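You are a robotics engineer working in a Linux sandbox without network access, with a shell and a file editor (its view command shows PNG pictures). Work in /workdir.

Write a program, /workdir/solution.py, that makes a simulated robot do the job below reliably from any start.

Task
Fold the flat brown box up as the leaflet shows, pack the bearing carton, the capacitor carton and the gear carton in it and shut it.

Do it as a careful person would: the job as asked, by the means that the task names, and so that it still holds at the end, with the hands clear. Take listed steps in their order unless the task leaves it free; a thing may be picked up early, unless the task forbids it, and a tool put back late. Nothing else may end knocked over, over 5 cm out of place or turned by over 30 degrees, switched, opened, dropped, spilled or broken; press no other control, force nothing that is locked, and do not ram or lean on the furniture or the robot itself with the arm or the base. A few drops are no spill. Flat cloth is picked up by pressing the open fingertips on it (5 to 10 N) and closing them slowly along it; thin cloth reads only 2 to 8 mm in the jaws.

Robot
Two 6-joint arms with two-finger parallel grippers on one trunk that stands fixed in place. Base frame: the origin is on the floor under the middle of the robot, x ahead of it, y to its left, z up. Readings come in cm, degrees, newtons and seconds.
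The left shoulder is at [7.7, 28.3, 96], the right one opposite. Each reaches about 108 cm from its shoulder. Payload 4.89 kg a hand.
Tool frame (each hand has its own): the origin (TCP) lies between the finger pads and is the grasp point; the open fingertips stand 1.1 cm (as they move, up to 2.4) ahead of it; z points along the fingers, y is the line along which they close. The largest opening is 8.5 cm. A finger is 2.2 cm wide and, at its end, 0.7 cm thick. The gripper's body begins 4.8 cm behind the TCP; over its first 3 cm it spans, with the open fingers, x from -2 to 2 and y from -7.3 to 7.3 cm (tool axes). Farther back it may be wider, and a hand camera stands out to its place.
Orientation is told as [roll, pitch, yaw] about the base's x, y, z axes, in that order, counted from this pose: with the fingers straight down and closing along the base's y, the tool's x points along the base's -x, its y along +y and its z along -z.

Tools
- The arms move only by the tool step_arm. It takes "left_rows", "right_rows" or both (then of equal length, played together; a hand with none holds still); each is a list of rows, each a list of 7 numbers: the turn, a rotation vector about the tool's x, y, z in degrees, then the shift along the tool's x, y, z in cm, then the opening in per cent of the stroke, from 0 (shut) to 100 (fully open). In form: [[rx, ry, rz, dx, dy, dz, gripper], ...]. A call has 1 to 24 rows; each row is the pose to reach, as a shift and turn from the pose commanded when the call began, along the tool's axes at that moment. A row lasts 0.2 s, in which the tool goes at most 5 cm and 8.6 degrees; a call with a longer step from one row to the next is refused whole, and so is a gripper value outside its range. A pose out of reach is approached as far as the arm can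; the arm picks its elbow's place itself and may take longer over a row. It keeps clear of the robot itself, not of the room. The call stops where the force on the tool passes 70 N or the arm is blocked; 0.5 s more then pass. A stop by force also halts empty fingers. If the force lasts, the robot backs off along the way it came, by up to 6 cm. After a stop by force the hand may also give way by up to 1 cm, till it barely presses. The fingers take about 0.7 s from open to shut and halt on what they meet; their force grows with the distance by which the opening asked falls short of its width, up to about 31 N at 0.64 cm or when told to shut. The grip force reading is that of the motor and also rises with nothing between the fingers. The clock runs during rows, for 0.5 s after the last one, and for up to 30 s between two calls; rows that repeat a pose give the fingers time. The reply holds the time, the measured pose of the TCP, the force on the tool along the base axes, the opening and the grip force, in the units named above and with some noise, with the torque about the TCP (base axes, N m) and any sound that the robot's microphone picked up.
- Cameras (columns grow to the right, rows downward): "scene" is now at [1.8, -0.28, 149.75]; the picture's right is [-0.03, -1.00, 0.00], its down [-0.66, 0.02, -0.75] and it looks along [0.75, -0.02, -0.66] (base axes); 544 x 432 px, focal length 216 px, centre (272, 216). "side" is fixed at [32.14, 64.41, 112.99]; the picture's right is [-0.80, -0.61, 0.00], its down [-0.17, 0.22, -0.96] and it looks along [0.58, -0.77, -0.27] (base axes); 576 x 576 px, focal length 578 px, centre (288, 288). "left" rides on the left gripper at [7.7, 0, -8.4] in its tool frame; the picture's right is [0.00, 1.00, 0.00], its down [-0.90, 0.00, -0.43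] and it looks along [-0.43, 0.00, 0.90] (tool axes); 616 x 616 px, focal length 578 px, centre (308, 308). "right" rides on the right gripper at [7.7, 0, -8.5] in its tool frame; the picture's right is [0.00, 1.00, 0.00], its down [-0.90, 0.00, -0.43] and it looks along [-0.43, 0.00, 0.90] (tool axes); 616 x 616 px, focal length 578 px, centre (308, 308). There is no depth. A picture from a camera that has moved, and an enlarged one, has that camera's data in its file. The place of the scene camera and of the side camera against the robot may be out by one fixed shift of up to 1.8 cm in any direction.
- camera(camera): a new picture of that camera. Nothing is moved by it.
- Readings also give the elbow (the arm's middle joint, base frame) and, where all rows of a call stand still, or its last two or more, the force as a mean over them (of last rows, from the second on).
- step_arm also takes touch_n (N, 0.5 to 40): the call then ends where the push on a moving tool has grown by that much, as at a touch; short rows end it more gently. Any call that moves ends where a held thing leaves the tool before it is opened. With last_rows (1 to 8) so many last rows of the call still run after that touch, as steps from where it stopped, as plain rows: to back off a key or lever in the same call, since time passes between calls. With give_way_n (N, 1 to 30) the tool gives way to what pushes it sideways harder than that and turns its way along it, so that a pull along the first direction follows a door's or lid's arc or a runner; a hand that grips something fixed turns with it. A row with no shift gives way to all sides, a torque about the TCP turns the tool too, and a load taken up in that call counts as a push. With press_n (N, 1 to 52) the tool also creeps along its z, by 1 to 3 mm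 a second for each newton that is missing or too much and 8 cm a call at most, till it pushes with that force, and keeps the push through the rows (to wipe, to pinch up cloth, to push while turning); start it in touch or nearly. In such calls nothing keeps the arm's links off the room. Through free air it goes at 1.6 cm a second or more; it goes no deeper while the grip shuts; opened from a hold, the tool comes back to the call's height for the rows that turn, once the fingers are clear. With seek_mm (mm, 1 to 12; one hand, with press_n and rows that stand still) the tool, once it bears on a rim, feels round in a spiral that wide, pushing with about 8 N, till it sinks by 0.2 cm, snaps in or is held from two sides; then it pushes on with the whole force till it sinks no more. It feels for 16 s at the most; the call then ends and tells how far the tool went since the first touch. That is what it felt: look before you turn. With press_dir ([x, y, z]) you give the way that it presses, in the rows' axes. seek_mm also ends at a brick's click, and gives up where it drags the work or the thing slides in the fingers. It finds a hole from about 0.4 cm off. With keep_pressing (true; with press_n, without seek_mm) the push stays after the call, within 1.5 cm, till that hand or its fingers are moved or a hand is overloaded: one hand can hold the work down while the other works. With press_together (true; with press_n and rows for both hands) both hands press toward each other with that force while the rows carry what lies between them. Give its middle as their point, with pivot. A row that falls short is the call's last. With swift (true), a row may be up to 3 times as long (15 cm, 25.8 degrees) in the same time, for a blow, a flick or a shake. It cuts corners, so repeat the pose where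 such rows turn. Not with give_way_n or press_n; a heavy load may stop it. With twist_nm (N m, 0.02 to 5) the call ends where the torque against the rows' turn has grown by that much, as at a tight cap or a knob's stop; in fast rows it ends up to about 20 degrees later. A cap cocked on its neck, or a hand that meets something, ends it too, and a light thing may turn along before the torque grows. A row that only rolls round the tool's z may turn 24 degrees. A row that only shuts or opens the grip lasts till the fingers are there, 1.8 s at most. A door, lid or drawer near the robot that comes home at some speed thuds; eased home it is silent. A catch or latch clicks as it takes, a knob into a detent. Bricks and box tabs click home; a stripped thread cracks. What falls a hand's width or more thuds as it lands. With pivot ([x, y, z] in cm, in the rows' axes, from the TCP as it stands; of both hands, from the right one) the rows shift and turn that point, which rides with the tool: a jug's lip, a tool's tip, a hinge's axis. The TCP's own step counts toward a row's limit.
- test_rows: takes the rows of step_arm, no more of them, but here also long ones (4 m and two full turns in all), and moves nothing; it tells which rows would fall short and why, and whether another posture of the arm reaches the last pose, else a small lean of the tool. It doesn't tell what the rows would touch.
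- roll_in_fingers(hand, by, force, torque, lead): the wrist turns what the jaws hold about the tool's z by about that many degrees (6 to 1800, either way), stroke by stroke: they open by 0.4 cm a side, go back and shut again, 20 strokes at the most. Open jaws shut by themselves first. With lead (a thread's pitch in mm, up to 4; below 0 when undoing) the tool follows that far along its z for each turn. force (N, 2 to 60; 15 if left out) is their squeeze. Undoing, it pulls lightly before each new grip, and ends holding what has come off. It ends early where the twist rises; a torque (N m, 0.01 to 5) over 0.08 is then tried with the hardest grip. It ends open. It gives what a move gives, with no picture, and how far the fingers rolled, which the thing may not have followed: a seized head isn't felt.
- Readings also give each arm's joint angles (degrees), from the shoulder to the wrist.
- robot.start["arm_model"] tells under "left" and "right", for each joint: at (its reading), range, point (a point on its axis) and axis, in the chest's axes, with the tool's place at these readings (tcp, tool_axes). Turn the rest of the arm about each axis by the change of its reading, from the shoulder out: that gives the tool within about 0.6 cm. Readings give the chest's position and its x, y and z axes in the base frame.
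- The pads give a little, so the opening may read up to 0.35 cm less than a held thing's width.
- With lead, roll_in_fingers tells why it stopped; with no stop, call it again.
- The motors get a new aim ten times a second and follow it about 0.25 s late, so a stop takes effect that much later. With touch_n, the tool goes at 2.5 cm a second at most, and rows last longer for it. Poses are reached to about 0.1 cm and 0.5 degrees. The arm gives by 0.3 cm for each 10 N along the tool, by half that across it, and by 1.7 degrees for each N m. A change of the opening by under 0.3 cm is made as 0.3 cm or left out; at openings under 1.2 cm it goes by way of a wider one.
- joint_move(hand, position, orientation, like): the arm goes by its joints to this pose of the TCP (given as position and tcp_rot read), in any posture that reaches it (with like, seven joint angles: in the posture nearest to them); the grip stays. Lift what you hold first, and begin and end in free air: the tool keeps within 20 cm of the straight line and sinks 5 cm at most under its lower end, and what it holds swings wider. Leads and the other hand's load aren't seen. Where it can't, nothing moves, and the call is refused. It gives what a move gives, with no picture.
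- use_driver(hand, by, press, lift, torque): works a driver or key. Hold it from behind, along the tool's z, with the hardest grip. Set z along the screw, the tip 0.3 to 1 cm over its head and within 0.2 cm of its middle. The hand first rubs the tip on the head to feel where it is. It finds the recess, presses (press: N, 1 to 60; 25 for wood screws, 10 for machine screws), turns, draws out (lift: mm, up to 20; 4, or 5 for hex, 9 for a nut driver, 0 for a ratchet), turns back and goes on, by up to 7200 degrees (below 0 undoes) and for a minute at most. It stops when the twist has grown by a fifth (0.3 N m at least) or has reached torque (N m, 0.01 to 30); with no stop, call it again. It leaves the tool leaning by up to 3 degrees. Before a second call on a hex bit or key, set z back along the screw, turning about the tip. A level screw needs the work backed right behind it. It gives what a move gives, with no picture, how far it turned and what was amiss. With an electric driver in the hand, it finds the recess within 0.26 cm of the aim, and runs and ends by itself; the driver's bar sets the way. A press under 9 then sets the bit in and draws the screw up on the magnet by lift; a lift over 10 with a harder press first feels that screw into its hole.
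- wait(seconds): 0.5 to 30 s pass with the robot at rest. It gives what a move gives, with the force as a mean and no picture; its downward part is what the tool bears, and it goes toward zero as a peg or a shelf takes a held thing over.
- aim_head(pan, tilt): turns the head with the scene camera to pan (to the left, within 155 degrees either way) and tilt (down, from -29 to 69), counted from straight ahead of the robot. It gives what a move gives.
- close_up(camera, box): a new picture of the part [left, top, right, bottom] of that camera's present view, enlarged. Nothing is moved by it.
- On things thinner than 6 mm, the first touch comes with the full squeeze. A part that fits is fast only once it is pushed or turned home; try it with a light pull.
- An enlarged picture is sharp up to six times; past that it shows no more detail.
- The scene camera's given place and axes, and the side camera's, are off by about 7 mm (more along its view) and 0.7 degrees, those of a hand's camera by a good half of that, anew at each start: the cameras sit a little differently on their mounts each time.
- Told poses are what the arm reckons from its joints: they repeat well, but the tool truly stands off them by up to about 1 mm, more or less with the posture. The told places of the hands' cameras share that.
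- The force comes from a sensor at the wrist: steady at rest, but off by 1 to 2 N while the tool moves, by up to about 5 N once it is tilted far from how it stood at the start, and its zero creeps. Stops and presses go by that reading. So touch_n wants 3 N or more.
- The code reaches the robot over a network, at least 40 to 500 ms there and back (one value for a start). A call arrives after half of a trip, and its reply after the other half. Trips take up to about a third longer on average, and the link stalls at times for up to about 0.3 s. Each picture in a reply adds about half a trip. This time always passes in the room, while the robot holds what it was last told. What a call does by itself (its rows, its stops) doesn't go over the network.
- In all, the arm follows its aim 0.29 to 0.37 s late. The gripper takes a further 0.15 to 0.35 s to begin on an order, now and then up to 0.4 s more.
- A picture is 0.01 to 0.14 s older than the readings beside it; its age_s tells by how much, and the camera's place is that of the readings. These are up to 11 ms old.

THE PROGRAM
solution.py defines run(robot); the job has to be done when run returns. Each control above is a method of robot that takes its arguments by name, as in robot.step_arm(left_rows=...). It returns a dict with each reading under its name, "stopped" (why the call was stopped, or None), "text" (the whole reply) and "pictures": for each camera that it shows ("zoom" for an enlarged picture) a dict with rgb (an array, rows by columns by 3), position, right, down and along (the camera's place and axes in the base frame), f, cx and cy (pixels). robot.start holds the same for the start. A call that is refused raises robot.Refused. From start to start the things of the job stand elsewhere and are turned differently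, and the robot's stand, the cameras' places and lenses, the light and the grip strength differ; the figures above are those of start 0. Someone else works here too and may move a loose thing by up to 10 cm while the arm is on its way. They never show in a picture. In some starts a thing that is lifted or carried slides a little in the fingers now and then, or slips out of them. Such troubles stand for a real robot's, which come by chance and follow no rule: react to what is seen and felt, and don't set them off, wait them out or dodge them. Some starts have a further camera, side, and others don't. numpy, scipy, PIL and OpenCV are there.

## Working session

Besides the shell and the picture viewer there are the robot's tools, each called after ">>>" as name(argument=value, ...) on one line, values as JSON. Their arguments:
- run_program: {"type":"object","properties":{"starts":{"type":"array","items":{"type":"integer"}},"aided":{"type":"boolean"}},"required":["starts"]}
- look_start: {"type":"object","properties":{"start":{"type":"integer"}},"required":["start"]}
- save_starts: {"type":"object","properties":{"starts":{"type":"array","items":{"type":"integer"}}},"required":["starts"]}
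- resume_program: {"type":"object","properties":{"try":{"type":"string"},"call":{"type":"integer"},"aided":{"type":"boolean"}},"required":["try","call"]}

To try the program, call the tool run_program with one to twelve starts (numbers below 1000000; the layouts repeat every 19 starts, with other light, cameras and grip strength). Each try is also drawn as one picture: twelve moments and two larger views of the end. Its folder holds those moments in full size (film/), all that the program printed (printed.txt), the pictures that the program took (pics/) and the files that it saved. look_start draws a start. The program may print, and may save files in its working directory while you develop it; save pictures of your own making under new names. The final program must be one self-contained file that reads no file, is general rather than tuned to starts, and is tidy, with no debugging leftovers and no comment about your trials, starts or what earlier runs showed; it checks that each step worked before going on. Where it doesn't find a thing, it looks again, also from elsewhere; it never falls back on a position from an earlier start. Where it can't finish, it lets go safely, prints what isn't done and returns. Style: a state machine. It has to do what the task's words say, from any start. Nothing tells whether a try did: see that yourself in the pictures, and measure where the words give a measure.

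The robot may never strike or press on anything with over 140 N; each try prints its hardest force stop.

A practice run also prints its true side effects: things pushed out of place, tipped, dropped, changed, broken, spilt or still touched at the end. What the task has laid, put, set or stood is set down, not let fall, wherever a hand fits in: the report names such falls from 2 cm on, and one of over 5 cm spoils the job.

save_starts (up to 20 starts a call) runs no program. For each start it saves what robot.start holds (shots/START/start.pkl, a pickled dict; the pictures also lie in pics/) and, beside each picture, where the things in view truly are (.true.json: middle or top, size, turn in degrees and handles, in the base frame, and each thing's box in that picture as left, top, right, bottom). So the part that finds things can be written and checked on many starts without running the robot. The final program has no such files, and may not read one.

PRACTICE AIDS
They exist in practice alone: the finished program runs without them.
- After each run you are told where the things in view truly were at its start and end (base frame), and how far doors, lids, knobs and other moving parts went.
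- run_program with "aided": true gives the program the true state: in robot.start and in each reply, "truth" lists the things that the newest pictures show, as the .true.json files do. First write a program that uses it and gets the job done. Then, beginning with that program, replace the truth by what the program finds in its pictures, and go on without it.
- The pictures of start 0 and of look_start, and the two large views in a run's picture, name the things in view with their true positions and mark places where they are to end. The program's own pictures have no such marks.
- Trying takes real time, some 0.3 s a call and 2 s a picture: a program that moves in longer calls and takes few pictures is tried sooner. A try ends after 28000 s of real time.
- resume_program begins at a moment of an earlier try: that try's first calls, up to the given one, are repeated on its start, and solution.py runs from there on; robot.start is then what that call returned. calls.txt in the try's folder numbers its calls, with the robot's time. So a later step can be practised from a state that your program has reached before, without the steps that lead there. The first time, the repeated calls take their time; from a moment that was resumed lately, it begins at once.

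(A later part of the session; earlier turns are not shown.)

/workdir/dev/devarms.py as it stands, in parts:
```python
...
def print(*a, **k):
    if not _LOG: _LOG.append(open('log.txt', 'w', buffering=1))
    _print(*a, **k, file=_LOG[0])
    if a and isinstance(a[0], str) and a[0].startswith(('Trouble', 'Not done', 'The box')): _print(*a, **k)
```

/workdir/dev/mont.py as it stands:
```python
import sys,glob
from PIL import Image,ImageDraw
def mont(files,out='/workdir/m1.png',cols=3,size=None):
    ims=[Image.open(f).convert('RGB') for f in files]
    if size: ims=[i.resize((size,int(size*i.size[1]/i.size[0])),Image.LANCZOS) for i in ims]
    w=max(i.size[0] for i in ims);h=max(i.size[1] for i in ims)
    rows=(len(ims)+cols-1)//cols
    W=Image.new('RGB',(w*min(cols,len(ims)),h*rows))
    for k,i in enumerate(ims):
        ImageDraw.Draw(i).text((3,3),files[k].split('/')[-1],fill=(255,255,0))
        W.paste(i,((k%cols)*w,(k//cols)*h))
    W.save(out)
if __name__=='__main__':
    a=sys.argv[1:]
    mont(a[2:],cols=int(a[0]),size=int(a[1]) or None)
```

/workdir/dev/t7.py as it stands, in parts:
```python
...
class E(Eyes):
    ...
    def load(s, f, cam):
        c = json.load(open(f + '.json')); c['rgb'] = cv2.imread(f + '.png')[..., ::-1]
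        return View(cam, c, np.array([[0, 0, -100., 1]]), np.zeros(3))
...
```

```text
truly, at the end (base frame, cm): flat brown box middle [64.9, 15.7, 76.1], turned -179.0 degrees; bearing carton middle [60.1, 15.4, 77.5], turned -89.0 degrees; flat brown box inside top [64.9, 15.5, 76.3], turned -179.0 degrees; capacitor carton middle [65.2, 15.5, 77.6], turned -89.0 degrees; gear carton middle [70.2, 15.7, 77.4], turned -89.0 degrees; flat brown box wall top middle [64.7, 23.6, 81.0], turned to 87.7 degrees (shut 90.0, open 0.0); flat brown box right front ear middle [58.9, 23.4, 78.6], turned to 89.6 degrees (shut 90.0, open 0.0); flat brown box front wall middle [64.7, 23.9, 78.6], turned to 89.4 degrees (shut 90.0, open 0.0); flat brown box inner wall middle [64.7, 23.2, 78.6], turned to 91.4 degrees (shut 90.0, open 0.0); flat brown box lid flap middle [64.7, 22.7, 78.4], turned to 85.0 degrees (shut 90.0, open 0.0); flat brown box left front ear middle [70.4, 23.7, 78.6], turned to 89.6 degrees (shut 90.0, open 0.0); flat brown box lid middle [64.9, 15.0, 80.7], turned to 94.6 degrees (shut 90.0, open 0.0); flat brown box right side middle [56.2, 15.5, 78.6], turned to 89.6 degrees (shut 90.0, open 0.0); flat brown box right lid wing middle [56.7, 15.1, 78.8], turned to 89.8 degrees (shut 90.0, open 0.0); test block lid middle [87.3, 35.0, 79.0], turned to -0.0 degrees (shut 0.0, open 100.0); flat brown box left lid wing middle [73.0, 15.4, 78.8], turned to 91.0 degrees (shut 90.0, open 0.0)
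truly, parts that move: flat brown box inner wall turns from 90 (shut) to 0 (open) degrees: 0 at the start, 0 to 122.7 on the way, 91.4 at the end; flat brown box wall top turns from 90 (shut) to 0 (open) degrees: -0 at the start, -0 to 90.4 on the way, 87.7 at the end; flat brown box left front ear turns from 90 (shut) to 0 (open) degrees: -0 at the start, -22.2 to 165.4 on the way, 89.6 at the end; flat brown box front wall turns from 90 (shut) to 0 (open) degrees: -0 at the start, -0 to 90.6 on the way, 89.4 at the end; flat brown box right back ear turns from 90 (shut) to 0 (open) degrees: 0 at the start, -35.4 to 165 on the way, 89.5 at the end; test block lid turns from 0 (shut) to 100 (open) degrees: -0 at the start, -0 to -0 on the way, -0 at the end; flat brown box right lid wing turns from 90 (shut) to 0 (open) degrees: 0 at the start, 0 to 159.4 on the way, 89.8 at the end; flat brown box right side turns from 90 (shut) to 0 (open) degrees: 0 at the start, 0 to 148.3 on the way, 89.6 at the end
Trouble with picking the cartons: the bearing carton is not in the jaws.
The box is folded, packed and shut.

start 216: the program ran to its end; ended at 770 s after 328 calls; force stops 0; side effects: none; picture: runs/045_start216/film.png
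truly, at the start (base frame, cm): flat brown box middle [69.6, 4.2, 76.1], turned 159.0 degrees; bearing carton middle [90.3, 13.3, 77.2], turned -93.0 degrees; flat brown box inside top [69.6, 4.0, 76.3], turned 159.0 degrees; capacitor carton middle [90.5, 3.5, 77.3], turned -71.0 degrees; gear carton middle [87.4, -6.7, 77.1], turned -90.0 degrees; flat brown box lid flap middle [59.0, -24.1, 76.1], turned to 0.0 degrees (shut 90.0, open 0.0); flat brown box left lid wing middle [71.6, -19.0, 76.1], turned to 0.0 degrees (shut 90.0, open 0.0); flat brown box right front ear middle [63.1, 18.1, 76.1], turned to -0.0 degrees (shut 90.0, open 0.0); flat brown box lid middle [62.4, -15.1, 76.1], turned to 0.0 degrees (shut 90.0, open 0.0); flat brown box inner wall middle [75.3, 19.1, 76.1], turned to 0.0 degrees (shut 90.0, open 0.0); flat brown box wall top middle [74.3, 16.6, 76.1], turned to -0.0 degrees (shut 90.0, open 0.0); flat brown box left back ear middle [76.3, -9.6, 76.1], turned to 0.0 degrees (shut 90.0, open 0.0); flat brown box front wall middle [73.4, 14.0, 76.1], turned to -0.0 degrees (shut 90.0, open 0.0); flat brown box right lid wing middle [52.8, -11.9, 76.1], turned to 0.0 degrees (shut 90.0, open 0.0); flat brown box back wall middle [65.9, -5.7, 76.1], turned to -0.0 degrees (shut 90.0, open 0.0); flat brown box right side middle [59.3, 8.1, 76.1], turned to 0.0 degrees (shut 90.0, open 0.0)
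truly, at the end (base frame, cm): flat brown box middle [64.6, 15.2, 76.1], turned -179.0 degrees; bearing carton middle [59.9, 15.1, 77.5], turned -89.0 degrees; flat brown box inside top [64.6, 15.0, 76.3], turned -179.0 degrees; capacitor carton middle [64.9, 14.9, 77.6], turned -89.0 degrees; gear carton middle [69.8, 15.1, 77.4], turned -90.0 degrees; flat brown box wall top middle [64.5, 23.0, 81.0], turned to 88.1 degrees (shut 90.0, open 0.0); flat brown box right front ear middle [58.7, 22.9, 78.6], turned to 89.6 degrees (shut 90.0, open 0.0); flat brown box front wall middle [64.5, 23.4, 78.6], turned to 89.4 degrees (shut 90.0, open 0.0); flat brown box inner wall middle [64.5, 22.7, 78.6], turned to 91.1 degrees (shut 90.0, open 0.0); flat brown box lid flap middle [64.5, 22.2, 78.7], turned to 85.9 degrees (shut 90.0, open 0.0); flat brown box left front ear middle [70.2, 23.1, 78.6], turned to 89.6 degrees (shut 90.0, open 0.0); flat brown box lid middle [64.6, 14.5, 80.8], turned to 93.7 degrees (shut 90.0, open 0.0); flat brown box right side middle [55.9, 15.0, 78.6], turned to 89.4 degrees (shut 90.0, open 0.0); flat brown box right lid wing middle [56.4, 14.6, 78.9], turned to 89.9 degrees (shut 90.0, open 0.0); test block lid middle [87.3, 40.0, 79.0], turned to -0.0 degrees (shut 0.0, open 100.0); flat brown box left lid wing middle [72.8, 14.9, 78.9], turned to 88.8 degrees (shut 90.0, open 0.0)
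truly, parts that move: flat brown box lid flap turns from 90 (shut) to 0 (open) degrees: 0 at the start, 0 to 111.9 on the way, 85.9 at the end; flat brown box left lid wing turns from 90 (shut) to 0 (open) degrees: 0 at the start, 0 to 155.2 on the way, 88.8 at the end; flat brown box right front ear turns from 90 (shut) to 0 (open) degrees: -0 at the start, -34.1 to 163.6 on the way, 89.6 at the end; flat brown box lid turns from 90 (shut) to 0 (open) degrees: 0 at the start, -1.1 to 93.7 on the way, 93.7 at the end; flat brown box inner wall turns from 90 (shut) to 0 (open) degrees: 0 at the start, 0 to 120.6 on the way, 91.1 at the end; flat brown box wall top turns from 90 (shut) to 0 (open) degrees: -0 at the start, -0 to 90.8 on the way, 88.1 at the end; flat brown box left back ear turns from 90 (shut) to 0 (open) degrees: 0 at the start, -25.5 to 167.8 on the way, 89.4 at the end; flat brown box front wall turns from 90 (shut) to 0 (open) degrees: -0 at the start, -0 to 90.6 on the way, 89.4 at the end
The box is folded, packed and shut.

start 217: the program ran to its end; ended at 800 s after 329 calls; force stops 0; side effects: none; picture: runs/045_start217/film.png
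truly, at the start (base frame, cm): flat brown box middle [71.2, 4.1, 76.1], turned 171.0 degrees; bearing carton middle [90.3, 7.8, 77.2], turned -89.0 degrees; flat brown box inside top [71.1, 4.0, 76.3], turned 171.0 degrees; capacitor carton middle [90.4, -0.9, 77.3], turned -103.0 degrees; gear carton middle [87.8, -10.2, 77.1], turned -121.0 degrees; flat brown box right front ear middle [61.9, 16.5, 76.1], turned to -0.0 degrees (shut 90.0, open 0.0); flat brown box right lid wing middle [58.0, -15.0, 76.1], turned to 0.0 degrees (shut 90.0, open 0.0); flat brown box right side middle [60.2, 5.9, 76.1], turned to 0.0 degrees (shut 90.0, open 0.0); flat brown box lid flap middle [66.5, -25.7, 76.1], turned to 0.0 degrees (shut 90.0, open 0.0); flat brown box lid middle [68.0, -16.2, 76.1], turned to 0.0 degrees (shut 90.0, open 0.0); flat brown box right back ear middle [58.6, -4.5, 76.1], turned to 0.0 degrees (shut 90.0, open 0.0); flat brown box wall top middle [73.2, 17.3, 76.1], turned to -0.0 degrees (shut 90.0, open 0.0); flat brown box front wall middle [72.8, 14.6, 76.1], turned to -0.0 degrees (shut 90.0, open 0.0); flat brown box inner wall middle [73.6, 20.0, 76.1], turned to 0.0 degrees (shut 90.0, open 0.0); flat brown box back wall middle [69.5, -6.3, 76.1], turned to -0.0 degrees (shut 90.0, open 0.0); flat brown box left lid wing middle [77.8, -18.1, 76.1], turned to 0.0 degrees (shut 90.0, open 0.0)
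truly, at the end (base frame, cm): flat brown box middle [64.7, 15.6, 76.1], turned -179.0 degrees; bearing carton middle [59.9, 15.5, 77.5], turned -89.0 degrees; flat brown box inside top [64.7, 15.5, 76.3], turned -179.0 degrees; capacitor carton middle [64.9, 15.5, 77.6], turned -89.0 degrees; gear carton middle [69.7, 15.4, 77.4], turned -90.0 degrees; flat brown box wall top middle [64.6, 23.5, 81.0], turned to 88.8 degrees (shut 90.0, open 0.0); flat brown box right front ear middle [58.8, 23.4, 78.6], turned to 89.6 degrees (shut 90.0, open 0.0); flat brown box front wall middle [64.6, 23.8, 78.6], turned to 89.4 degrees (shut 90.0, open 0.0); flat brown box inner wall middle [64.6, 23.1, 78.6], turned to 90.4 degrees (shut 90.0, open 0.0); flat brown box lid flap middle [64.6, 22.7, 78.8], turned to 86.3 degrees (shut 90.0, open 0.0); flat brown box left front ear middle [70.3, 23.6, 78.6], turned to 89.6 degrees (shut 90.0, open 0.0); flat brown box lid middle [64.7, 14.9, 80.8], turned to 93.4 degrees (shut 90.0, open 0.0); flat brown box right side middle [56.0, 15.5, 78.6], turned to 89.4 degrees (shut 90.0, open 0.0); flat brown box right lid wing middle [56.5, 15.1, 79.0], turned to 89.8 degrees (shut 90.0, open 0.0); test block lid middle [87.3, 35.0, 79.0], turned to -0.0 degrees (shut 0.0, open 100.0); flat brown box left lid wing middle [72.9, 15.3, 79.0], turned to 90.3 degrees (shut 90.0, open 0.0)
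truly, parts that move: flat brown box right front ear turns from 90 (shut) to 0 (open) degrees: -0 at the start, -33.2 to 162.8 on the way, 89.6 at the end; flat brown box right lid wing turns from 90 (shut) to 0 (open) degrees: 0 at the start, 0 to 162.6 on the way, 89.8 at the end; flat brown box right side turns from 90 (shut) to 0 (open) degrees: 0 at the start, 0 to 147.8 on the way, 89.4 at the end; flat brown box lid flap turns from 90 (shut) to 0 (open) degrees: 0 at the start, 0 to 110.7 on the way, 86.3 at the end; flat brown box lid turns from 90 (shut) to 0 (open) degrees: 0 at the start, -0.4 to 93.4 on the way, 93.4 at the end; flat brown box right back ear turns from 90 (shut) to 0 (open) degrees: 0 at the start, -33.2 to 163.3 on the way, 90.9 at the end; flat brown box wall top turns from 90 (shut) to 0 (open) degrees: -0 at the start, -0 to 91.5 on the way, 88.8 at the end; flat brown box front wall turns from 90 (shut) to 0 (open) degrees: -0 at the start, -0 to 90.6 on the way, 89.4 at the end
The box is folded, packed and shut.

start 218: the program ran to its end; ended at 735 s after 331 calls; force stops 0; side effects: none; picture: runs/045_start218/film.png
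truly, at the start (base frame, cm): flat brown box middle [60.6, 11.5, 76.1], turned -169.0 degrees; bearing carton middle [84.9, 21.7, 77.2], turned -82.0 degrees; flat brown box inside top [60.7, 11.3, 76.3], turned -169.0 degrees; capacitor carton middle [85.2, 11.7, 77.3], turned -105.0 degrees; gear carton middle [82.2, 1.4, 77.1], turned -122.0 degrees; flat brown box lid flap middle [66.2, -18.2, 76.1], turned to 0.0 degrees (shut 90.0, open 0.0); flat brown box right lid wing middle [54.6, -11.0, 76.1], turned to 0.0 degrees (shut 90.0, open 0.0); flat brown box lid middle [64.4, -8.8, 76.1], turned to 0.0 degrees (shut 90.0, open 0.0); flat brown box left lid wing middle [74.4, -7.3, 76.1], turned to 0.0 degrees (shut 90.0, open 0.0); flat brown box right back ear middle [51.7, -0.9, 76.1], turned to 0.0 degrees (shut 90.0, open 0.0); flat brown box back wall middle [62.6, 1.1, 76.1], turned to -0.0 degrees (shut 90.0, open 0.0); flat brown box inner wall middle [57.7, 27.2, 76.1], turned to 0.0 degrees (shut 90.0, open 0.0); test block lid middle [82.3, 45.0, 79.0], turned to -0.0 degrees (shut 0.0, open 100.0); flat brown box left back ear middle [73.4, 3.1, 76.1], turned to 0.0 degrees (shut 90.0, open 0.0); flat brown box wall top middle [58.2, 24.5, 76.1], turned to -0.0 degrees (shut 90.0, open 0.0); flat brown box left front ear middle [69.5, 24.1, 76.1], turned to -0.0 degrees (shut 90.0, open 0.0)
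truly, at the end (base frame, cm): flat brown box middle [59.7, 15.7, 76.1], turned -178.0 degrees; bearing carton middle [55.1, 15.1, 77.5], turned -88.0 degrees; flat brown box inside top [59.7, 15.5, 76.3], turned -178.0 degrees; capacitor carton middle [60.0, 15.3, 77.6], turned -88.0 degrees; gear carton middle [65.0, 15.4, 77.4], turned -88.0 degrees; flat brown box wall top middle [59.5, 23.5, 81.0], turned to 88.7 degrees (shut 90.0, open 0.0); flat brown box right front ear middle [53.7, 23.3, 78.6], turned to 89.6 degrees (shut 90.0, open 0.0); flat brown box front wall middle [59.5, 23.8, 78.6], turned to 89.4 degrees (shut 90.0, open 0.0); flat brown box inner wall middle [59.5, 23.1, 78.6], turned to 90.5 degrees (shut 90.0, open 0.0); flat brown box lid flap middle [59.5, 22.7, 78.5], turned to 85.3 degrees (shut 90.0, open 0.0); flat brown box left front ear middle [65.2, 23.7, 78.6], turned to 89.6 degrees (shut 90.0, open 0.0); flat brown box lid middle [59.8, 15.0, 80.7], turned to 94.4 degrees (shut 90.0, open 0.0); flat brown box right side middle [51.1, 15.4, 78.6], turned to 89.5 degrees (shut 90.0, open 0.0); flat brown box right lid wing middle [51.6, 14.9, 78.8], turned to 89.8 degrees (shut 90.0, open 0.0); test block lid middle [82.3, 45.0, 79.0], turned to -0.0 degrees (shut 0.0, open 100.0); flat brown box left lid wing middle [67.9, 15.5, 78.8], turned to 90.8 degrees (shut 90.0, open 0.0)
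truly, parts that move: flat brown box lid flap turns from 90 (shut) to 0 (open) degrees: 0 at the start, 0 to 109.3 on the way, 85.3 at the end; flat brown box right lid wing turns from 90 (shut) to 0 (open) degrees: 0 at the start, 0 to 158.7 on the way, 89.8 at the end; flat brown box lid turns from 90 (shut) to 0 (open) degrees: 0 at the start, -0.6 to 94.4 on the way, 94.4 at the end; flat brown box left lid wing turns from 90 (shut) to 0 (open) degrees: 0 at the start, 0 to 159.1 on the way, 90.8 at the end; flat brown box right back ear turns from 90 (shut) to 0 (open) degrees: 0 at the start, -33 to 164.8 on the way, 89.5 at the end; flat brown box back wall turns from 90 (shut) to 0 (open) degrees: -0 at the start, -1.5 to 90.6 on the way, 87.5 at the end; flat brown box inner wall turns from 90 (shut) to 0 (open) degrees: 0 at the start, 0 to 122.5 on the way, 90.5 at the end; test block lid turns from 0 (shut) to 100 (open) degrees: -0 at the start, -0 to -0 on the way, -0 at the end
The box is folded, packed and shut.

start 219: the program ran to its end; ended at 770 s after 327 calls; force stops 0; side effects: none; picture: runs/045_start219/film.png
truly, at the start (base frame, cm): flat brown box middle [74.0, -9.6, 76.1], turned 178.0 degrees; bearing carton middle [94.3, 5.6, 77.2], turned -88.0 degrees; flat brown box inside top [74.0, -9.8, 76.3], turned 178.0 degrees; capacitor carton middle [95.1, -5.0, 77.3], turned -83.0 degrees; gear carton middle [95.2, -17.7, 77.1], turned -84.0 degrees; flat brown box right lid wing middle [63.1, -30.1, 76.1], turned to 0.0 degrees (shut 90.0, open 0.0); flat brown box lid middle [73.2, -30.2, 76.1], turned to 0.0 degrees (shut 90.0, open 0.0); flat brown box right back ear middle [62.6, -19.7, 76.1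], turned to 0.0 degrees (shut 90.0, open 0.0); flat brown box lid flap middle [72.8, -39.8, 76.1], turned to 0.0 degrees (shut 90.0, open 0.0); flat brown box back wall middle [73.6, -20.2, 76.1], turned to -0.0 degrees (shut 90.0, open 0.0); flat brown box left lid wing middle [83.2, -31.0, 76.1], turned to 0.0 degrees (shut 90.0, open 0.0); flat brown box left back ear middle [84.6, -20.6, 76.1], turned to 0.0 degrees (shut 90.0, open 0.0); flat brown box right side middle [63.0, -9.2, 76.1], turned to 0.0 degrees (shut 90.0, open 0.0); flat brown box right front ear middle [63.4, 1.6, 76.1], turned to -0.0 degrees (shut 90.0, open 0.0); flat brown box left side middle [85.1, -10.1, 76.1], turned to 0.0 degrees (shut 90.0, open 0.0); flat brown box inner wall middle [74.7, 6.4, 76.1], turned to 0.0 degrees (shut 90.0, open 0.0)
truly, at the end (base frame, cm): flat brown box middle [70.1, 15.6, 76.1], turned -179.0 degrees; bearing carton middle [65.2, 15.4, 77.5], turned -88.0 degrees; flat brown box inside top [70.1, 15.4, 76.3], turned -179.0 degrees; capacitor carton middle [70.3, 15.4, 77.6], turned -89.0 degrees; gear carton middle [75.2, 15.4, 77.4], turned -89.0 degrees; flat brown box wall top middle [70.0, 23.5, 81.0], turned to 88.6 degrees (shut 90.0, open 0.0); flat brown box right front ear middle [64.2, 23.3, 78.6], turned to 89.6 degrees (shut 90.0, open 0.0); flat brown box front wall middle [69.9, 23.8, 78.6], turned to 89.4 degrees (shut 90.0, open 0.0); flat brown box inner wall middle [70.0, 23.1, 78.6], turned to 90.6 degrees (shut 90.0, open 0.0); flat brown box lid flap middle [70.0, 22.6, 78.4], turned to 85.0 degrees (shut 90.0, open 0.0); flat brown box left front ear middle [75.7, 23.5, 78.6], turned to 89.6 degrees (shut 90.0, open 0.0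); flat brown box lid middle [70.1, 14.9, 80.7], turned to 94.7 degrees (shut 90.0, open 0.0); flat brown box right side middle [61.4, 15.4, 78.6], turned to 89.6 degrees (shut 90.0, open 0.0); flat brown box right lid wing middle [61.9, 15.0, 78.8], turned to 89.4 degrees (shut 90.0, open 0.0); new white capacitor middle [88.1, 53.7, 76.9], turned -70.0 degrees; flat brown box left lid wing middle [78.3, 15.3, 78.8], turned to 90.4 degrees (shut 90.0, open 0.0)
truly, parts that move: flat brown box right lid wing turns from 90 (shut) to 0 (open) degrees: 0 at the start, 0 to 156.7 on the way, 89.4 at the end; flat brown box lid turns from 90 (shut) to 0 (open) degrees: 0 at the start, -0.4 to 94.7 on the way, 94.7 at the end; flat brown box right back ear turns from 90 (shut) to 0 (open) degrees: 0 at the start, -27.9 to 165.7 on the way, 89.6 at the end; flat brown box lid flap turns from 90 (shut) to 0 (open) degrees: 0 at the start, 0 to 108.3 on the way, 85 at the end; flat brown box back wall turns from 90 (shut) to 0 (open) degrees: -0 at the start, -1.5 to 90.6 on the way, 87.5 at the end; flat brown box left lid wing turns from 90 (shut) to 0 (open) degrees: 0 at the start, 0 to 158.4 on the way, 90.4 at the end; flat brown box left back ear turns from 90 (shut) to 0 (open) degrees: 0 at the start, -24.5 to 164.4 on the way, 91.2 at the end; flat brown box right side turns from 90 (shut) to 0 (open) degrees: 0 at the start, 0 to 146.6 on the way, 89.6 at the end
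The box is folded, packed and shut.

start 220: the program ran to its end; ended at 832 s after 342 calls; force stops 0; side effects: none; picture: runs/045_start220/film.png
truly, at the start (base frame, cm): flat brown box middle [67.5, 1.1, 76.1], turned -176.0 degrees; bearing carton middle [85.9, 11.2, 77.2], turned -115.0 degrees; flat brown box inside top [67.5, 1.0, 76.3], turned -176.0 degrees; capacitor carton middle [85.6, 1.7, 77.3], turned -85.0 degrees; gear carton middle [85.6, -6.7, 77.1], turned -89.0 degrees; test block lid middle [82.3, 35.0, 79.0], turned to -0.0 degrees (shut 0.0, open 100.0); quick-connect test block middle [83.0, 35.0, 78.1], turned -90.0 degrees; flat brown box inner wall middle [66.3, 17.1, 76.1], turned to 0.0 degrees (shut 90.0, open 0.0); flat brown box wall top middle [66.5, 14.4, 76.1], turned to -0.0 degrees (shut 90.0, open 0.0); flat brown box left front ear middle [77.7, 12.7, 76.1], turned to -0.0 degrees (shut 90.0, open 0.0); flat brown box front wall middle [66.7, 11.7, 76.1], turned to -0.0 degrees (shut 90.0, open 0.0); flat brown box right lid wing middle [59.1, -20.5, 76.1], turned to 0.0 degrees (shut 90.0, open 0.0); flat brown box right front ear middle [55.7, 11.0, 76.1], turned to -0.0 degrees (shut 90.0, open 0.0); flat brown box right back ear middle [57.3, -10.2, 76.1], turned to 0.0 degrees (shut 90.0, open 0.0); flat brown box lid middle [69.1, -19.4, 76.1], turned to 0.0 degrees (shut 90.0, open 0.0); flat brown box left side middle [78.6, 2.0, 76.1], turned to 0.0 degrees (shut 90.0, open 0.0)
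truly, at the end (base frame, cm): flat brown box middle [59.8, 15.4, 76.1], turned -179.0 degrees; bearing carton middle [54.9, 15.1, 77.5], turned -89.0 degrees; flat brown box inside top [59.8, 15.3, 76.3], turned -179.0 degrees; capacitor carton middle [60.0, 15.1, 77.6], turned -89.0 degrees; gear carton middle [64.9, 15.3, 77.4], turned -89.0 degrees; flat brown box wall top middle [59.6, 23.3, 80.9], turned to 92.0 degrees (shut 90.0, open 0.0); flat brown box right front ear middle [53.9, 23.2, 78.6], turned to 89.6 degrees (shut 90.0, open 0.0); flat brown box front wall middle [59.6, 23.6, 78.6], turned to 89.4 degrees (shut 90.0, open 0.0); flat brown box inner wall middle [59.7, 22.9, 78.6], turned to 87.2 degrees (shut 90.0, open 0.0); flat brown box lid flap middle [59.7, 22.5, 78.6], turned to 85.8 degrees (shut 90.0, open 0.0); flat brown box left front ear middle [65.4, 23.4, 78.6], turned to 89.6 degrees (shut 90.0, open 0.0); flat brown box lid middle [59.8, 14.7, 80.8], turned to 93.9 degrees (shut 90.0, open 0.0); flat brown box right side middle [51.2, 15.2, 78.6], turned to 89.5 degrees (shut 90.0, open 0.0); flat brown box right lid wing middle [51.6, 14.8, 78.9], turned to 89.9 degrees (shut 90.0, open 0.0); test block lid middle [82.3, 35.0, 79.0], turned to -0.0 degrees (shut 0.0, open 100.0); flat brown box left lid wing middle [68.0, 15.2, 78.9], turned to 90.6 degrees (shut 90.0, open 0.0)
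truly, parts that move: test block lid turns from 0 (shut) to 100 (open) degrees: -0 at the start, -0 to -0 on the way, -0 at the end; flat brown box inner wall turns from 90 (shut) to 0 (open) degrees: 0 at the start, 0 to 122.6 on the way, 87.2 at the end; flat brown box wall top turns from 90 (shut) to 0 (open) degrees: -0 at the start, -0 to 95 on the way, 92 at the end; flat brown box left front ear turns from 90 (shut) to 0 (open) degrees: -0 at the start, -24.1 to 164.7 on the way, 89.6 at the end; flat brown box front wall turns from 90 (shut) to 0 (open) degrees: -0 at the start, -0 to 90.6 on the way, 89.4 at the end; flat brown box right lid wing turns from 90 (shut) to 0 (open) degrees: 0 at the start, 0 to 160.7 on the way, 89.9 at the end; flat brown box right front ear turns from 90 (shut) to 0 (open) degrees: -0 at the start, -31.2 to 164 on the way, 89.6 at the end; flat brown box right back ear turns from 90 (shut) to 0 (open) degrees: 0 at the start, -31.2 to 166.4 on the way, 89.4 at the end
Trouble with picking the cartons: the capacitor carton is not in the jaws.
The box is folded, packed and shut.

start 221: the program ran to its end; ended at 749 s after 327 calls; force stops 0; side effects: none; picture: runs/045_start221/film.png
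truly, at the start (base frame, cm): flat brown box middle [65.1, 1.9, 76.1], turned 179.0 degrees; bearing carton middle [89.5, 13.8, 77.2], turned -72.0 degrees; flat brown box inside top [65.1, 1.7, 76.3], turned 179.0 degrees; capacitor carton middle [89.0, 4.5, 77.3], turned -86.0 degrees; gear carton middle [88.0, -5.0, 77.1], turned -98.0 degrees; flat brown box lid middle [64.7, -18.7, 76.1], turned to 0.0 degrees (shut 90.0, open 0.0); flat brown box lid flap middle [64.5, -28.3, 76.1], turned to 0.0 degrees (shut 90.0, open 0.0); flat brown box left lid wing middle [74.7, -19.2, 76.1], turned to 0.0 degrees (shut 90.0, open 0.0); flat brown box right lid wing middle [54.6, -18.8, 76.1], turned to 0.0 degrees (shut 90.0, open 0.0); flat brown box back wall middle [64.9, -8.7, 76.1], turned to -0.0 degrees (shut 90.0, open 0.0); flat brown box right front ear middle [54.3, 12.9, 76.1], turned to -0.0 degrees (shut 90.0, open 0.0); flat brown box inner wall middle [65.4, 17.9, 76.1], turned to 0.0 degrees (shut 90.0, open 0.0); flat brown box left back ear middle [75.9, -8.8, 76.1], turned to 0.0 degrees (shut 90.0, open 0.0); flat brown box wall top middle [65.4, 15.2, 76.1], turned to -0.0 degrees (shut 90.0, open 0.0); flat brown box right back ear middle [53.9, -8.4, 76.1], turned to 0.0 degrees (shut 90.0, open 0.0); flat brown box front wall middle [65.3, 12.5, 76.1], turned to -0.0 degrees (shut 90.0, open 0.0)
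truly, at the end (base frame, cm): flat brown box middle [64.8, 15.7, 76.1], turned -178.0 degrees; bearing carton middle [60.1, 15.4, 77.5], turned -88.0 degrees; flat brown box inside top [64.8, 15.5, 76.3], turned -178.0 degrees; capacitor carton middle [65.1, 15.4, 77.6], turned -88.0 degrees; gear carton middle [70.0, 15.7, 77.4], turned -88.0 degrees; flat brown box wall top middle [64.6, 23.5, 80.9], turned to 91.8 degrees (shut 90.0, open 0.0); flat brown box right front ear middle [58.8, 23.3, 78.6], turned to 89.6 degrees (shut 90.0, open 0.0); flat brown box front wall middle [64.5, 23.9, 78.6], turned to 89.4 degrees (shut 90.0, open 0.0); flat brown box inner wall middle [64.6, 23.1, 78.6], turned to 87.3 degrees (shut 90.0, open 0.0); flat brown box lid flap middle [64.6, 22.7, 78.9], turned to 86.7 degrees (shut 90.0, open 0.0); flat brown box left front ear middle [70.3, 23.7, 78.6], turned to 89.6 degrees (shut 90.0, open 0.0); flat brown box lid middle [64.9, 15.0, 80.9], turned to 92.9 degrees (shut 90.0, open 0.0); flat brown box right lid wing middle [56.6, 15.0, 79.1], turned to 89.6 degrees (shut 90.0, open 0.0); flat brown box right side middle [56.2, 15.4, 78.6], turned to 89.5 degrees (shut 90.0, open 0.0); test block lid middle [87.3, 40.0, 79.0], turned to -0.0 degrees (shut 0.0, open 100.0); flat brown box left lid wing middle [73.1, 15.6, 79.1], turned to 89.3 degrees (shut 90.0, open 0.0)
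truly, parts that move: flat brown box lid turns from 90 (shut) to 0 (open) degrees: 0 at the start, -0.4 to 92.9 on the way, 92.9 at the end; flat brown box lid flap turns from 90 (shut) to 0 (open) degrees: 0 at the start, 0 to 110.5 on the way, 86.7 at the end; flat brown box left lid wing turns from 90 (shut) to 0 (open) degrees: 0 at the start, 0 to 156.9 on the way, 89.3 at the end; flat brown box right lid wing turns from 90 (shut) to 0 (open) degrees: 0 at the start, 0 to 156.8 on the way, 89.6 at the end; flat brown box back wall turns from 90 (shut) to 0 (open) degrees: -0 at the start, -1.7 to 90.6 on the way, 87.4 at the end; flat brown box right front ear turns from 90 (shut) to 0 (open) degrees: -0 at the start, -35.9 to 164.8 on the way, 89.6 at the end; flat brown box inner wall turns from 90 (shut) to 0 (open) degrees: 0 at the start, 0 to 121.1 on the way, 87.3 at the end; flat brown box left back ear turns from 90 (shut) to 0 (open) degrees: 0 at the start, -26.3 to 164.5 on the way, 91.3 at the end
The box is folded, packed and shut.
```

```bash
cd /workdir/runs; grep -n "" 045_start229/log.txt | sed -n '/fold_lid_edges/,$p' | cut -c1-260 | head -50
```

```text
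49:== fold_lid_edges 432.8
50:edge t=466.4 | r tip[  0.05 -33.47   0.02] e[ 0.06 -0.   -0.01] F[ 0.46 -1.31 -0.4 ] g0.0
51:     look#15 [69.8  16.18 76.04] 1.5 err[-0.1  -0.02  0.04] -0.05 q0.35 0.40 flap=25/20  0.5s
52:swept t=485.9 | r tip[  0.03 -28.16   2.58] e[ 0.03 -0.04 -0.1 ] F[ 0.5  -3.33 -0.63] g0.0
53:     >  box[0.1  0.12 0.16] yaw 2.0 tilt 0 nS=90 fS=90 nBE=93 fBE=92 WT=93 IW=86 FLAP=112 unseen:nFE,fFE,FW
54:     look#16 [69.78 16.23 76.04] 1.8 err[-0.12 -0.07  0.04] 0.11 q0.39 0.37 flap=64/61  0.6s
55:edge t=506.5 | r tip[-13.5  -19.45  -0.05] e[-0.   -0.04  0.  ] F[-2.02 -0.54 -1.6 ] g0.0
56:     look#17 [69.9  16.22 76.04] 2.3 err[-0.1  -0.08  0.04] 0.02 q0.28 0.37 nwg=6/4  0.5s
57:Trouble with folding the lid's flap and wings: the near wing stands at 6 degrees.
58:== recover 512.2
59:     look#18 [69.68 16.41 76.04] 2.2 err[-0.12 -0.09  0.04] -0.04 q0.31 0.34 nfe=95/90 nwg=5  0.7s
60:== fold_lid_edges 523.0
61:edge t=552.8 | r tip[-13.56 -19.52  -0.11] e[ 0.   -0.1  -0.06] F[-1.9  -0.03 -1.6 ] g0.0
62:     look#19 [69.85 16.46 76.04] 2.8 err[-0.15 -0.04  0.04] 0.04 q0.28 0.37 nwg=6/4  0.6s
63:Trouble with folding the lid's flap and wings: the near wing stands at 6 degrees.
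64:== recover 558.5
65:     look#20 [69.71 16.67 76.04] 2.8 err[-0.09 -0.03  0.04] 0.01 q0.31 0.34 nfe=96/90 nwg=6  0.8s
66:== fold_lid_edges 569.3
67:edge t=599.1 | r tip[-13.79 -19.48  -0.07] e[-0.   -0.06 -0.02] F[-1.99  0.2  -1.4 ] g0.0
68:     look#21 [69.82 16.73 76.04] 3.0 err[-0.08  0.03  0.04] 0.07 q0.28 0.37 nwg=8/6  0.6s
69:Trouble with folding the lid's flap and wings: the near wing stands at 8 degrees.
70:== recover 604.9
71:     look#22 [69.69 16.95 76.04] 3.0 err[-0.11 -0.05  0.04] 0.13 q0.32 0.34 nfe=95/90 nwg=8  0.8s
72:== fold_lid_edges 615.7
73:edge t=645.3 | r tip[-13.85 -19.41  -0.1 ] e[-0.    0.01 -0.05] F[-2.19  0.31 -2.  ] g0.0
74:     look#23 [69.78 16.98 76.04] 3.0 err[-0.12 -0.02  0.04] 0.09 q0.29 0.37 nwg=8/6  0.5s
75:Trouble with folding the lid's flap and wings: the near wing stands at 8 degrees.
76:== recover 650.9
77:     look#24 [69.68 17.2  76.04] 3.0 err[-0.12 -0.1   0.04] 0.13 q0.31 0.34 nfe=96/90 nwg=7  0.7s
78:== fold_lid_edges 662.7
79:edge t=693.2 | r tip[-13.84 -19.63  -0.22] e[-0.   -0.21 -0.17] F[-1.61 -0.12 -1.9 ] g0.0
80:     look#25 [69.78 17.26 76.04] 3.2 err[-0.12 -0.04  0.04] 0.26 q0.29 0.37 nwg=7/5  0.7s
81:Trouble with folding the lid's flap and wings: the near wing stands at 7 degrees.
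82:== recover 698.8
83:     look#26 [69.66 17.47 76.04] 3.2 err[-0.14 -0.03  0.04] 0.33 q0.32 0.35 nfe=96/90 nwg=7  0.8s
84:== fold_lid_edges 709.8
85:edge t=739.6 | r tip[-13.9  -19.43  -0.07] e[ 0.   -0.02 -0.02] F[-2.    0.11 -1.7 ] g0.0
86:     look#27 [69.73 17.5  76.04] 3.1 err[-0.07 -0.    0.04] 0.18 q0.29 0.37 nwg=7/5  0.6s
87:Trouble with folding the lid's flap and wings: the near wing stands at 7 degrees.
88:Not done: folding the lid's flap and wings, raising the back wall, finding the cartons, picking the cartons, putting the cartons in, checking the cartons, shutting the lid, taking the hands away.
```

```bash
cd /workdir/runs; sed -n '/== shut_lid/,$p' 045_start214/log.txt | cut -c1-330 | head -40; grep -A8 "== raise_back" 045_start214/log.txt | cut -c1-300
```

```text
== shut_lid 705.4
     look#43 [54.36 15.77 76.08] 1.3 err[-0.04 -0.13  0.08] 0.09 q0.33 0.32 nfe=96/90  0.2s
lowered t=744.3 | l tip[0.13 8.13 5.12] e[ 0.12  0.07 -0.3 ] F[-1.84  2.54 21.4 ] g0.0 | r tip[0.1  0.86 9.5 ] e[ 0.1  -0.08 -0.16] F[ 0.25 -2.31 -0.4 ] g0.0
     >  box[0.04 0.13 0.02] yaw 1.0 tilt 0 fS=89 nFE=90 fFE=91 FW=90 WT=82 IW=97 BW=91 LID=64 FLAP=58 nW=90 fW=91 unseen:nS,nBE,fBE bear[-4.77 -0.16  1.42] 1 t0 capa[ 0.23 -0.18  1.52] 1 t0 gear[ 5.33 -0.29  1.32] 1 t0
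Trouble with shutting the lid: the right arm was stopped (stopped in row 8 (right hand): the force on the tool changed by as much as was asked; the commanded pose now lies on the row's line, as far along as the tool got).
== recover 750.1
     locate 0.18028955 [ 21.74   3.82  76.08 -21.  ]
Trouble with shutting the lid: the box is not where it was.
== recover 759.5
     locate 0.18324909 [ 21.74   4.33  76.08 -21.  ]
Trouble with shutting the lid: the box is not where it was.
== recover 764.8
     locate 0.1808851 [ 22.24   4.34  76.08 -24.  ]
Trouble with shutting the lid: the box is not where it was.
== recover 770.0
     locate 0.17980342 [ 21.74   3.84  76.08 -21.  ]
Trouble with shutting the lid: the box is not where it was.
== recover 775.3
     locate 0.18075836 [ 21.74   3.85  76.08 -21.  ]
Trouble with shutting the lid: the box is not where it was.
Not done: shutting the lid, taking the hands away.
== raise_back_wall 499.1
     look#21 [54.41 15.92 76.08] 1.2 err[ 0.01 -0.18  0.08] -0.02 q0.31 0.34 bw=37 lid=1/-0 nfe=97/91 ffe=86/91  3.8s
== find_carton 562.0
     carton#22 bearing m0.94 q1.00 [80.56  4.19 76.09] 16 [4.4 4.4 2.4] true[80.6  4.2 76. ] 17 tilt 0
     carton#23 capacitor m0.93 q1.00 [80.38 -6.81 76.07] -16 [3.4 5.8 2.6] true[80.4 -6.8 76. ] -16 tilt 0
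     carton#24 gear m0.82 q1.00 [ 80.08 -15.29  76.08] 0 [4.  5.2 2.2] true[ 80.2 -15.3  76. ] 0 tilt 0
== pick_carton 565.7
   plan left 0 16 0 3.0 -26
   plan left 1 -74 0 6.1 -11
```

```bash
cd /workdir/runs; tail -45 045_start214/calls.txt | head -30; ls 045_start214/pics/*.png | tail -16 | xargs -n1 basename | tr '\n' ' '; for d in 045_*; do echo $d $(grep -A1 "^lowered" $d/log.txt | grep -o "WT=[0-9]* IW=[0-9]*\|LID=[0-9]* FLAP=[0-9]*\|box\[[^]]*\]" | tr '\n' ' '); done
```

```text
317 707.2 s step_arm
318 710.3 s step_arm
319 712.2 s step_arm
320 713.9 s step_arm
321 716.2 s step_arm
322 716.3 s close_up
323 716.5 s camera
324 720.0 s step_arm
325 723.2 s step_arm
326 726.5 s step_arm
327 728.0 s step_arm
328 733.3 s step_arm
329 738.5 s step_arm
330 744.3 s step_arm
331 744.4 s close_up
332 747.7 s step_arm
333 750.1 s step_arm
334 751.6 s step_arm
335 753.1 s step_arm
336 757.2 s step_arm
337 759.5 s step_arm
338 759.6 s close_up
339 759.7 s camera
340 760.0 s close_up
341 762.5 s step_arm
342 764.8 s step_arm
343 764.9 s close_up
344 765.1 s camera
345 765.3 s close_up
346 767.7 s step_arm
373_zoom.png 381_zoom.png 382_left.png 383_zoom.png 386_zoom.png 387_left.png 388_zoom.png 391_zoom.png 392_left.png 393_zoom.png 396_zoom.png 397_left.png 398_zoom.png 401_zoom.png 402_left.png 403_zoom.png 045_start211 box[0.05 0.05 0.05] WT=84 IW=95 LID=64 FLAP=58 box[0.05 0.05 0.05] WT=87 IW=93 LID=78 FLAP=102 box[0.05 0.05 0.05] WT=86 IW=94 LID=94 FLAP=86
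045_start212 box[ 0.18 -0.1 0.02] WT=91 IW=88 LID=64 FLAP=61 box[ 0.18 -0.1 0.02] WT=91 IW=88 LID=74 FLAP=95 box[ 0.18 -0.1 0.02] WT=91 IW=89 LID=94 FLAP=85
045_start213 box[0.01 0.11 0.02] WT=92 IW=87 LID=63 FLAP=60 box[0.01 0.11 0.02] WT=92 IW=87 LID=77 FLAP=102 box[0.01 0.11 0.02] WT=92 IW=87 LID=94 FLAP=85
045_start214 box[0.04 0.13 0.02] WT=82 IW=97 LID=64 FLAP=58
045_start215 box[ 0.01 -0.01 0.05] WT=88 IW=91 LID=64 FLAP=59 box[ 0.01 -0.01 0.05] WT=89 IW=91 LID=77 FLAP=99 box[ 0.01 -0.11 0.05] WT=88 IW=91 LID=94 FLAP=86
045_start216 box[-0.06 -0.12 0.06] WT=88 IW=91 LID=63 FLAP=59 box[-0.06 -0.12 0.06] WT=88 IW=91 LID=76 FLAP=98 box[-0.06 -0.22 0.06] WT=88 IW=91 LID=94 FLAP=86
045_start217 box[ 0.01 -0.02 0.05] WT=89 IW=90 LID=62 FLAP=59 box[ 0.01 -0.02 0.05] WT=89 IW=90 LID=76 FLAP=100 box[ 0.01 -0.02 0.05] WT=89 IW=90 LID=93 FLAP=86
045_start218 box[0.02 0.1 0.05] WT=89 IW=90 LID=63 FLAP=57 box[0.02 0.1 0.05] WT=89 IW=90 LID=77 FLAP=103 box[0.02 0.1 0.05] WT=89 IW=90 LID=94 FLAP=86
045_start219 box[ 0.14 0.1 -0. ] WT=89 IW=90 LID=64 FLAP=57 box[ 0.14 0.1 -0. ] WT=89 IW=90 LID=77 FLAP=102 box[ 0.14 0.1 -0. ] WT=89 IW=91 LID=94 FLAP=86
045_start220 box[0. 0.04 0.03] WT=92 IW=87 LID=63 FLAP=59 box[ 0. -0.06 0.03] WT=92 IW=87 LID=76 FLAP=100 box[ 0. -0.06 0.03] WT=92 IW=87 LID=94 FLAP=86
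045_start221 box[ 0. -0.06 -0.01] WT=92 IW=87 LID=62 FLAP=58 box[ 0. -0.06 -0.01] WT=92 IW=87 LID=75 FLAP=98 box[ 0. -0.06 -0.01] WT=92 IW=87 LID=93 FLAP=87
045_start229
```

```bash
cd /workdir/runs; for d in 031_* 033_* 045_*; do echo "$d $(grep -o 'settled \[[^]]*\]' $d/log.txt | tail -1 | awk '{print $4}') x=$(grep -m1 -A40 '== fold_sides' $d/log.txt | grep -m1 -o 'look#[0-9]* \[[0-9. ]*' | awk '{print $2}')" $(grep -A1 '^edge' $d/log.txt | python3 -c "
import sys,re
L=sys.stdin.read().split('\n')
for i,l in enumerate(L):
    if l.startswith('edge'):
        t=re.search(r'tip\[([^]]*)\]',l).group(1).split(); m=re.search(r'(ns|fs|iw|flap|nwg|fwg)=(-?\d+)(/-?\d+)?',L[i+1])
        if m and m.group(1) in('ns','nwg','flap'): print(m.group(1),t[0] if m.group(1)!='flap' else '','z'+t[2],m.group(3) or m.group(2),end=' | ')
"); done
```

```text
031_start0  x=
031_start13  x=
031_start18  x=
031_start4  x=
033_start1 76.06 x=[69.82 ns -14.51 z0.02 /16 | flap z0.03 /20 | nwg -13.34 z-0.17 /20 |
033_start10 76.06 x=[69.38 ns -14.37 z-0.01 /19 | flap z0.04 /20 | nwg -13.17 z-0.06 /19 |
033_start11 76.03 x=[59.66 ns -14.49 z-0.02 /18 | flap z0.05 /20 | nwg -13.28 z-0.09 /18 |
033_start2 -1.02 x=[73.09 ns -14.41 z-0.13 /19 | flap z0.03 /22 | nwg -13.19 z-0.03 /19 |
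033_start3 76.08 x=[69.48 ns -14.58 z-0.01 /19 | flap z-0.02 /20 | nwg -13.29 z-0.07 /20 |
033_start5 -10.23 x=[54.37 ns -14.56 z-0.15 /18 | flap z0.09 /18 | nwg -13.29 z-0. /19 |
033_start6 76.06 x=[64.6 ns -14.46 z-0.08 /18 | flap z0.03 /20 | nwg -13.18 z0.12 /19 |
033_start7 4.11 x=[65.16 ns -14.61 z-0.08 /18 | flap z-0.01 /20 | nwg -13.36 z-0.03 /21 |
033_start8 76.04 x=[64.53 ns -14.53 z0.02 /18 | flap z0.06 /20 | nwg -13.29 z-0.08 /18 |
033_start9 76.08 x=[59.64 ns -14.41 z-0.06 /18 | flap z0.06 /19 | nwg -13.25 z-0.12 /18 |
045_start211 -1.1 x=[72.93 ns -14.49 z-0.01 /19 | flap z-0.05 /20 | nwg -13.25 z-0.14 /20 |
045_start212 76.08 x=[69.32 ns -14.4 z-0.02 /19 | flap z0. /20 | nwg -13.2 z-0.06 /16 |
045_start213 76.08 x=[59.79 ns -14.53 z0.02 /16 | flap z0.09 /20 | nwg -13.35 z-0.13 /15 |
045_start214 -10.26 x=[54.45 ns -14.47 z0.01 /20 | flap z-0.03 /20 | nwg -13.26 z-0.14 /18 |
045_start215 76.05 x=[64.73 ns -14.56 z-0.12 /18 | flap z0.04 /20 | nwg -13.36 z-0.02 /18 |
045_start216 4.21 x=[64.65 ns -14.53 z-0.06 /18 | flap z-0.02 /20 | nwg -13.33 z-0.05 /17 |
045_start217 76.05 x=[64.48 ns -14.56 z-0.03 /18 | flap z0.05 /20 | nwg -13.37 z-0.17 /18 |
045_start218 76.05 x=[59.81 ns -14.5 z-0.09 /18 | flap z0.06 /21 | nwg -13.3 z0.05 /18 |
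045_start219 76.1 x=[69.94 ns -14.43 z-0.05 /18 | flap z0.07 /20 | nwg -13.48 z0.04 /15 |
045_start220 76.07 x=[59.81 ns -14.48 z-0.16 /18 | flap z0.03 /20 | nwg -13.26 z0.01 /18 |
045_start221 76.11 x=[64.59 ns -14.53 z-0.09 /18 | flap z0.03 /20 | nwg -13.27 z0.13 /17 |
045_start229 76.04 x=[69.77 ns -14.38 z-0.06 /18 | flap z0.02 /20 | nwg -13.5 z-0.05 /4 | nwg -13.56 z-0.11 /4 | nwg -13.79 z-0.07 /6 | nwg -13.85 z-0.1 /6 | nwg -13.84 z-0.22 /5 | nwg -13.9 z-0.07 /5 |grep: 031_start0/log.txt: No such file or directory
grep: 031_start0/log.txt: No such file or directory
grep: 031_start0/log.txt: No such file or directory
grep: 031_start13/log.txt: No such file or directory
grep: 031_start13/log.txt: No such file or directory
grep: 031_start13/log.txt: No such file or directory
grep: 031_start18/log.txt: No such file or directory
grep: 031_start18/log.txt: No such file or directory
grep: 031_start18/log.txt: No such file or directory
grep: 031_start4/log.txt: No such file or directory
grep: 031_start4/log.txt: No such file or directory
grep: 031_start4/log.txt: No such file or directory
```

```bash
cd /workdir/runs/045_start214; ls pics/*.png | tail -22 | head -8 | xargs -n1 basename | tr '\n' ' '; ls film; python3 /workdir/dev/mont.py 3 500 pics/373_zoom.png pics/381_zoom.png pics/382_left.png; grep -B1 -A12 "== lock_front" log.txt | cut -c1-250; python3 - <<'E'
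import json
for f in ('373_zoom','381_zoom'):
    try:
        T=json.load(open(f'pics/{f}.true.json'))
        T=T if isinstance(T,list) else T.get('truth',T)
        print(f,[(t['name'][15:],t.get('now')) for t in T if 'brown' in t['name']],[ (t['centre'],t['yaw']) for t in T if t['name']=='flat brown box'])
    except Exception as e: print(e)
E
```

```text
350_zoom.png 355_zoom.png 356_left.png 357_left.png 363_zoom.png 364_right.png 373_zoom.png 381_zoom.png 00_0s.png
01_20s.png
02_43s.png
03_79s.png
04_134s.png
05_191s.png
06_244s.png
07_310s.png
08_388s.png
09_508s.png
10_648s.png
11_783s.png
     look#11 [54.2  16.12 76.08] 0.2 err[-0.   -0.08  0.08] -0.23 q0.46 0.46 fw=49/48 iw=48/49  2.7s
== lock_front_wall 275.7
   NOTE 289.5 ['stopped in row 14 (left hand): the held thing left the tool; the commanded pose is now the measured one']
rolled t=294.3 | l tip[-4.95  7.9   2.54] e[ 0.04 -0.01  0.08] F[ 0.54 -5.98  1.7 ] g0.99 | r tip[ 0.15 -2.81  0.35] e[ 0.31 -0.06 -0.16] F[-0.65 -5.15 26.49] g0.0
     >  box[0.   0.08 0.02] yaw 1.0 tilt 0 nS=88 fS=88 nFE=90 fFE=90 nBE=-14 fBE=-12 FW=91 WT=56 IW=123 unseen:FLAP,nW,fW
pressed t=309.9 | l tip[-4.93  8.09  2.5 ] e[0.07 0.19 0.05] F[ 1.12  1.51 -0.06] g0.99 | r tip[5.62 7.99 5.31] e[ 0.11 -0.2  -0.28] F[-4.73 -8.   19.92] g0.0
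     >  box[0.   0.28 0.12] yaw 1.0 tilt 0 nS=88 fS=88 nFE=90 fFE=90 nBE=-14 fBE=-12 FW=90 WT=61 IW=119 unseen:LID,FLAP,nW,fW
slid t=311.8 | l tip[-4.93  8.09  2.5 ] e[0.07 0.19 0.49] F[-0.89  3.1   9.6 ] g1.05 | r tip[5.63 7.98 5.27] e[ 0.11 -0.21 -0.32] F[ -3.23 -10.09  24.7 ] g0.0
     >  box[0.1  0.28 0.02] yaw 1.0 tilt 0 nS=88 fS=88 nFE=90 fFE=90 nBE=-14 fBE=-12 FW=90 WT=63 IW=117 unseen:LID,FLAP,nW,fW
   NOTE 314.2 ['heard: click, click']
pressed t=314.2 | l tip[-4.93  8.07  2.3 ] e[0.06 0.17 0.29] F[0.7  2.77 5.09] g1.09 | r tip[5.65 7.9  5.1 ] e[ 0.13 -0.31 -0.51] F[ -5.52 -12.89  35.2 ] g0.0
     >  box[0.1  0.28 0.12] yaw 1.0 tilt 0 nS=89 fS=89 nFE=90 fFE=90 nBE=-14 fBE=-12 FW=90 WT=80 IW=101 unseen:LID,FLAP,nW,fW
slid t=316.1 | l tip[-4.92  8.08  2.24] e[0.07 0.18 0.69] F[-1.8   0.81 15.1 ] g1.09 | r tip[5.65 7.89 5.03] e[ 0.13 -0.32 -0.58] F[ -4.54 -12.38  35.5 ] g0.0
     >  box[0.1  0.28 0.12] yaw 1.0 tilt 0 nS=89 fS=89 nFE=90 fFE=90 nBE=-14 fBE=-12 FW=90 WT=84 IW=97 unseen:LID,FLAP,nW,fW
[Errno 2] No such file or directory: 'pics/373_zoom.true.json'
[Errno 2] No such file or directory: 'pics/381_zoom.true.json'
```

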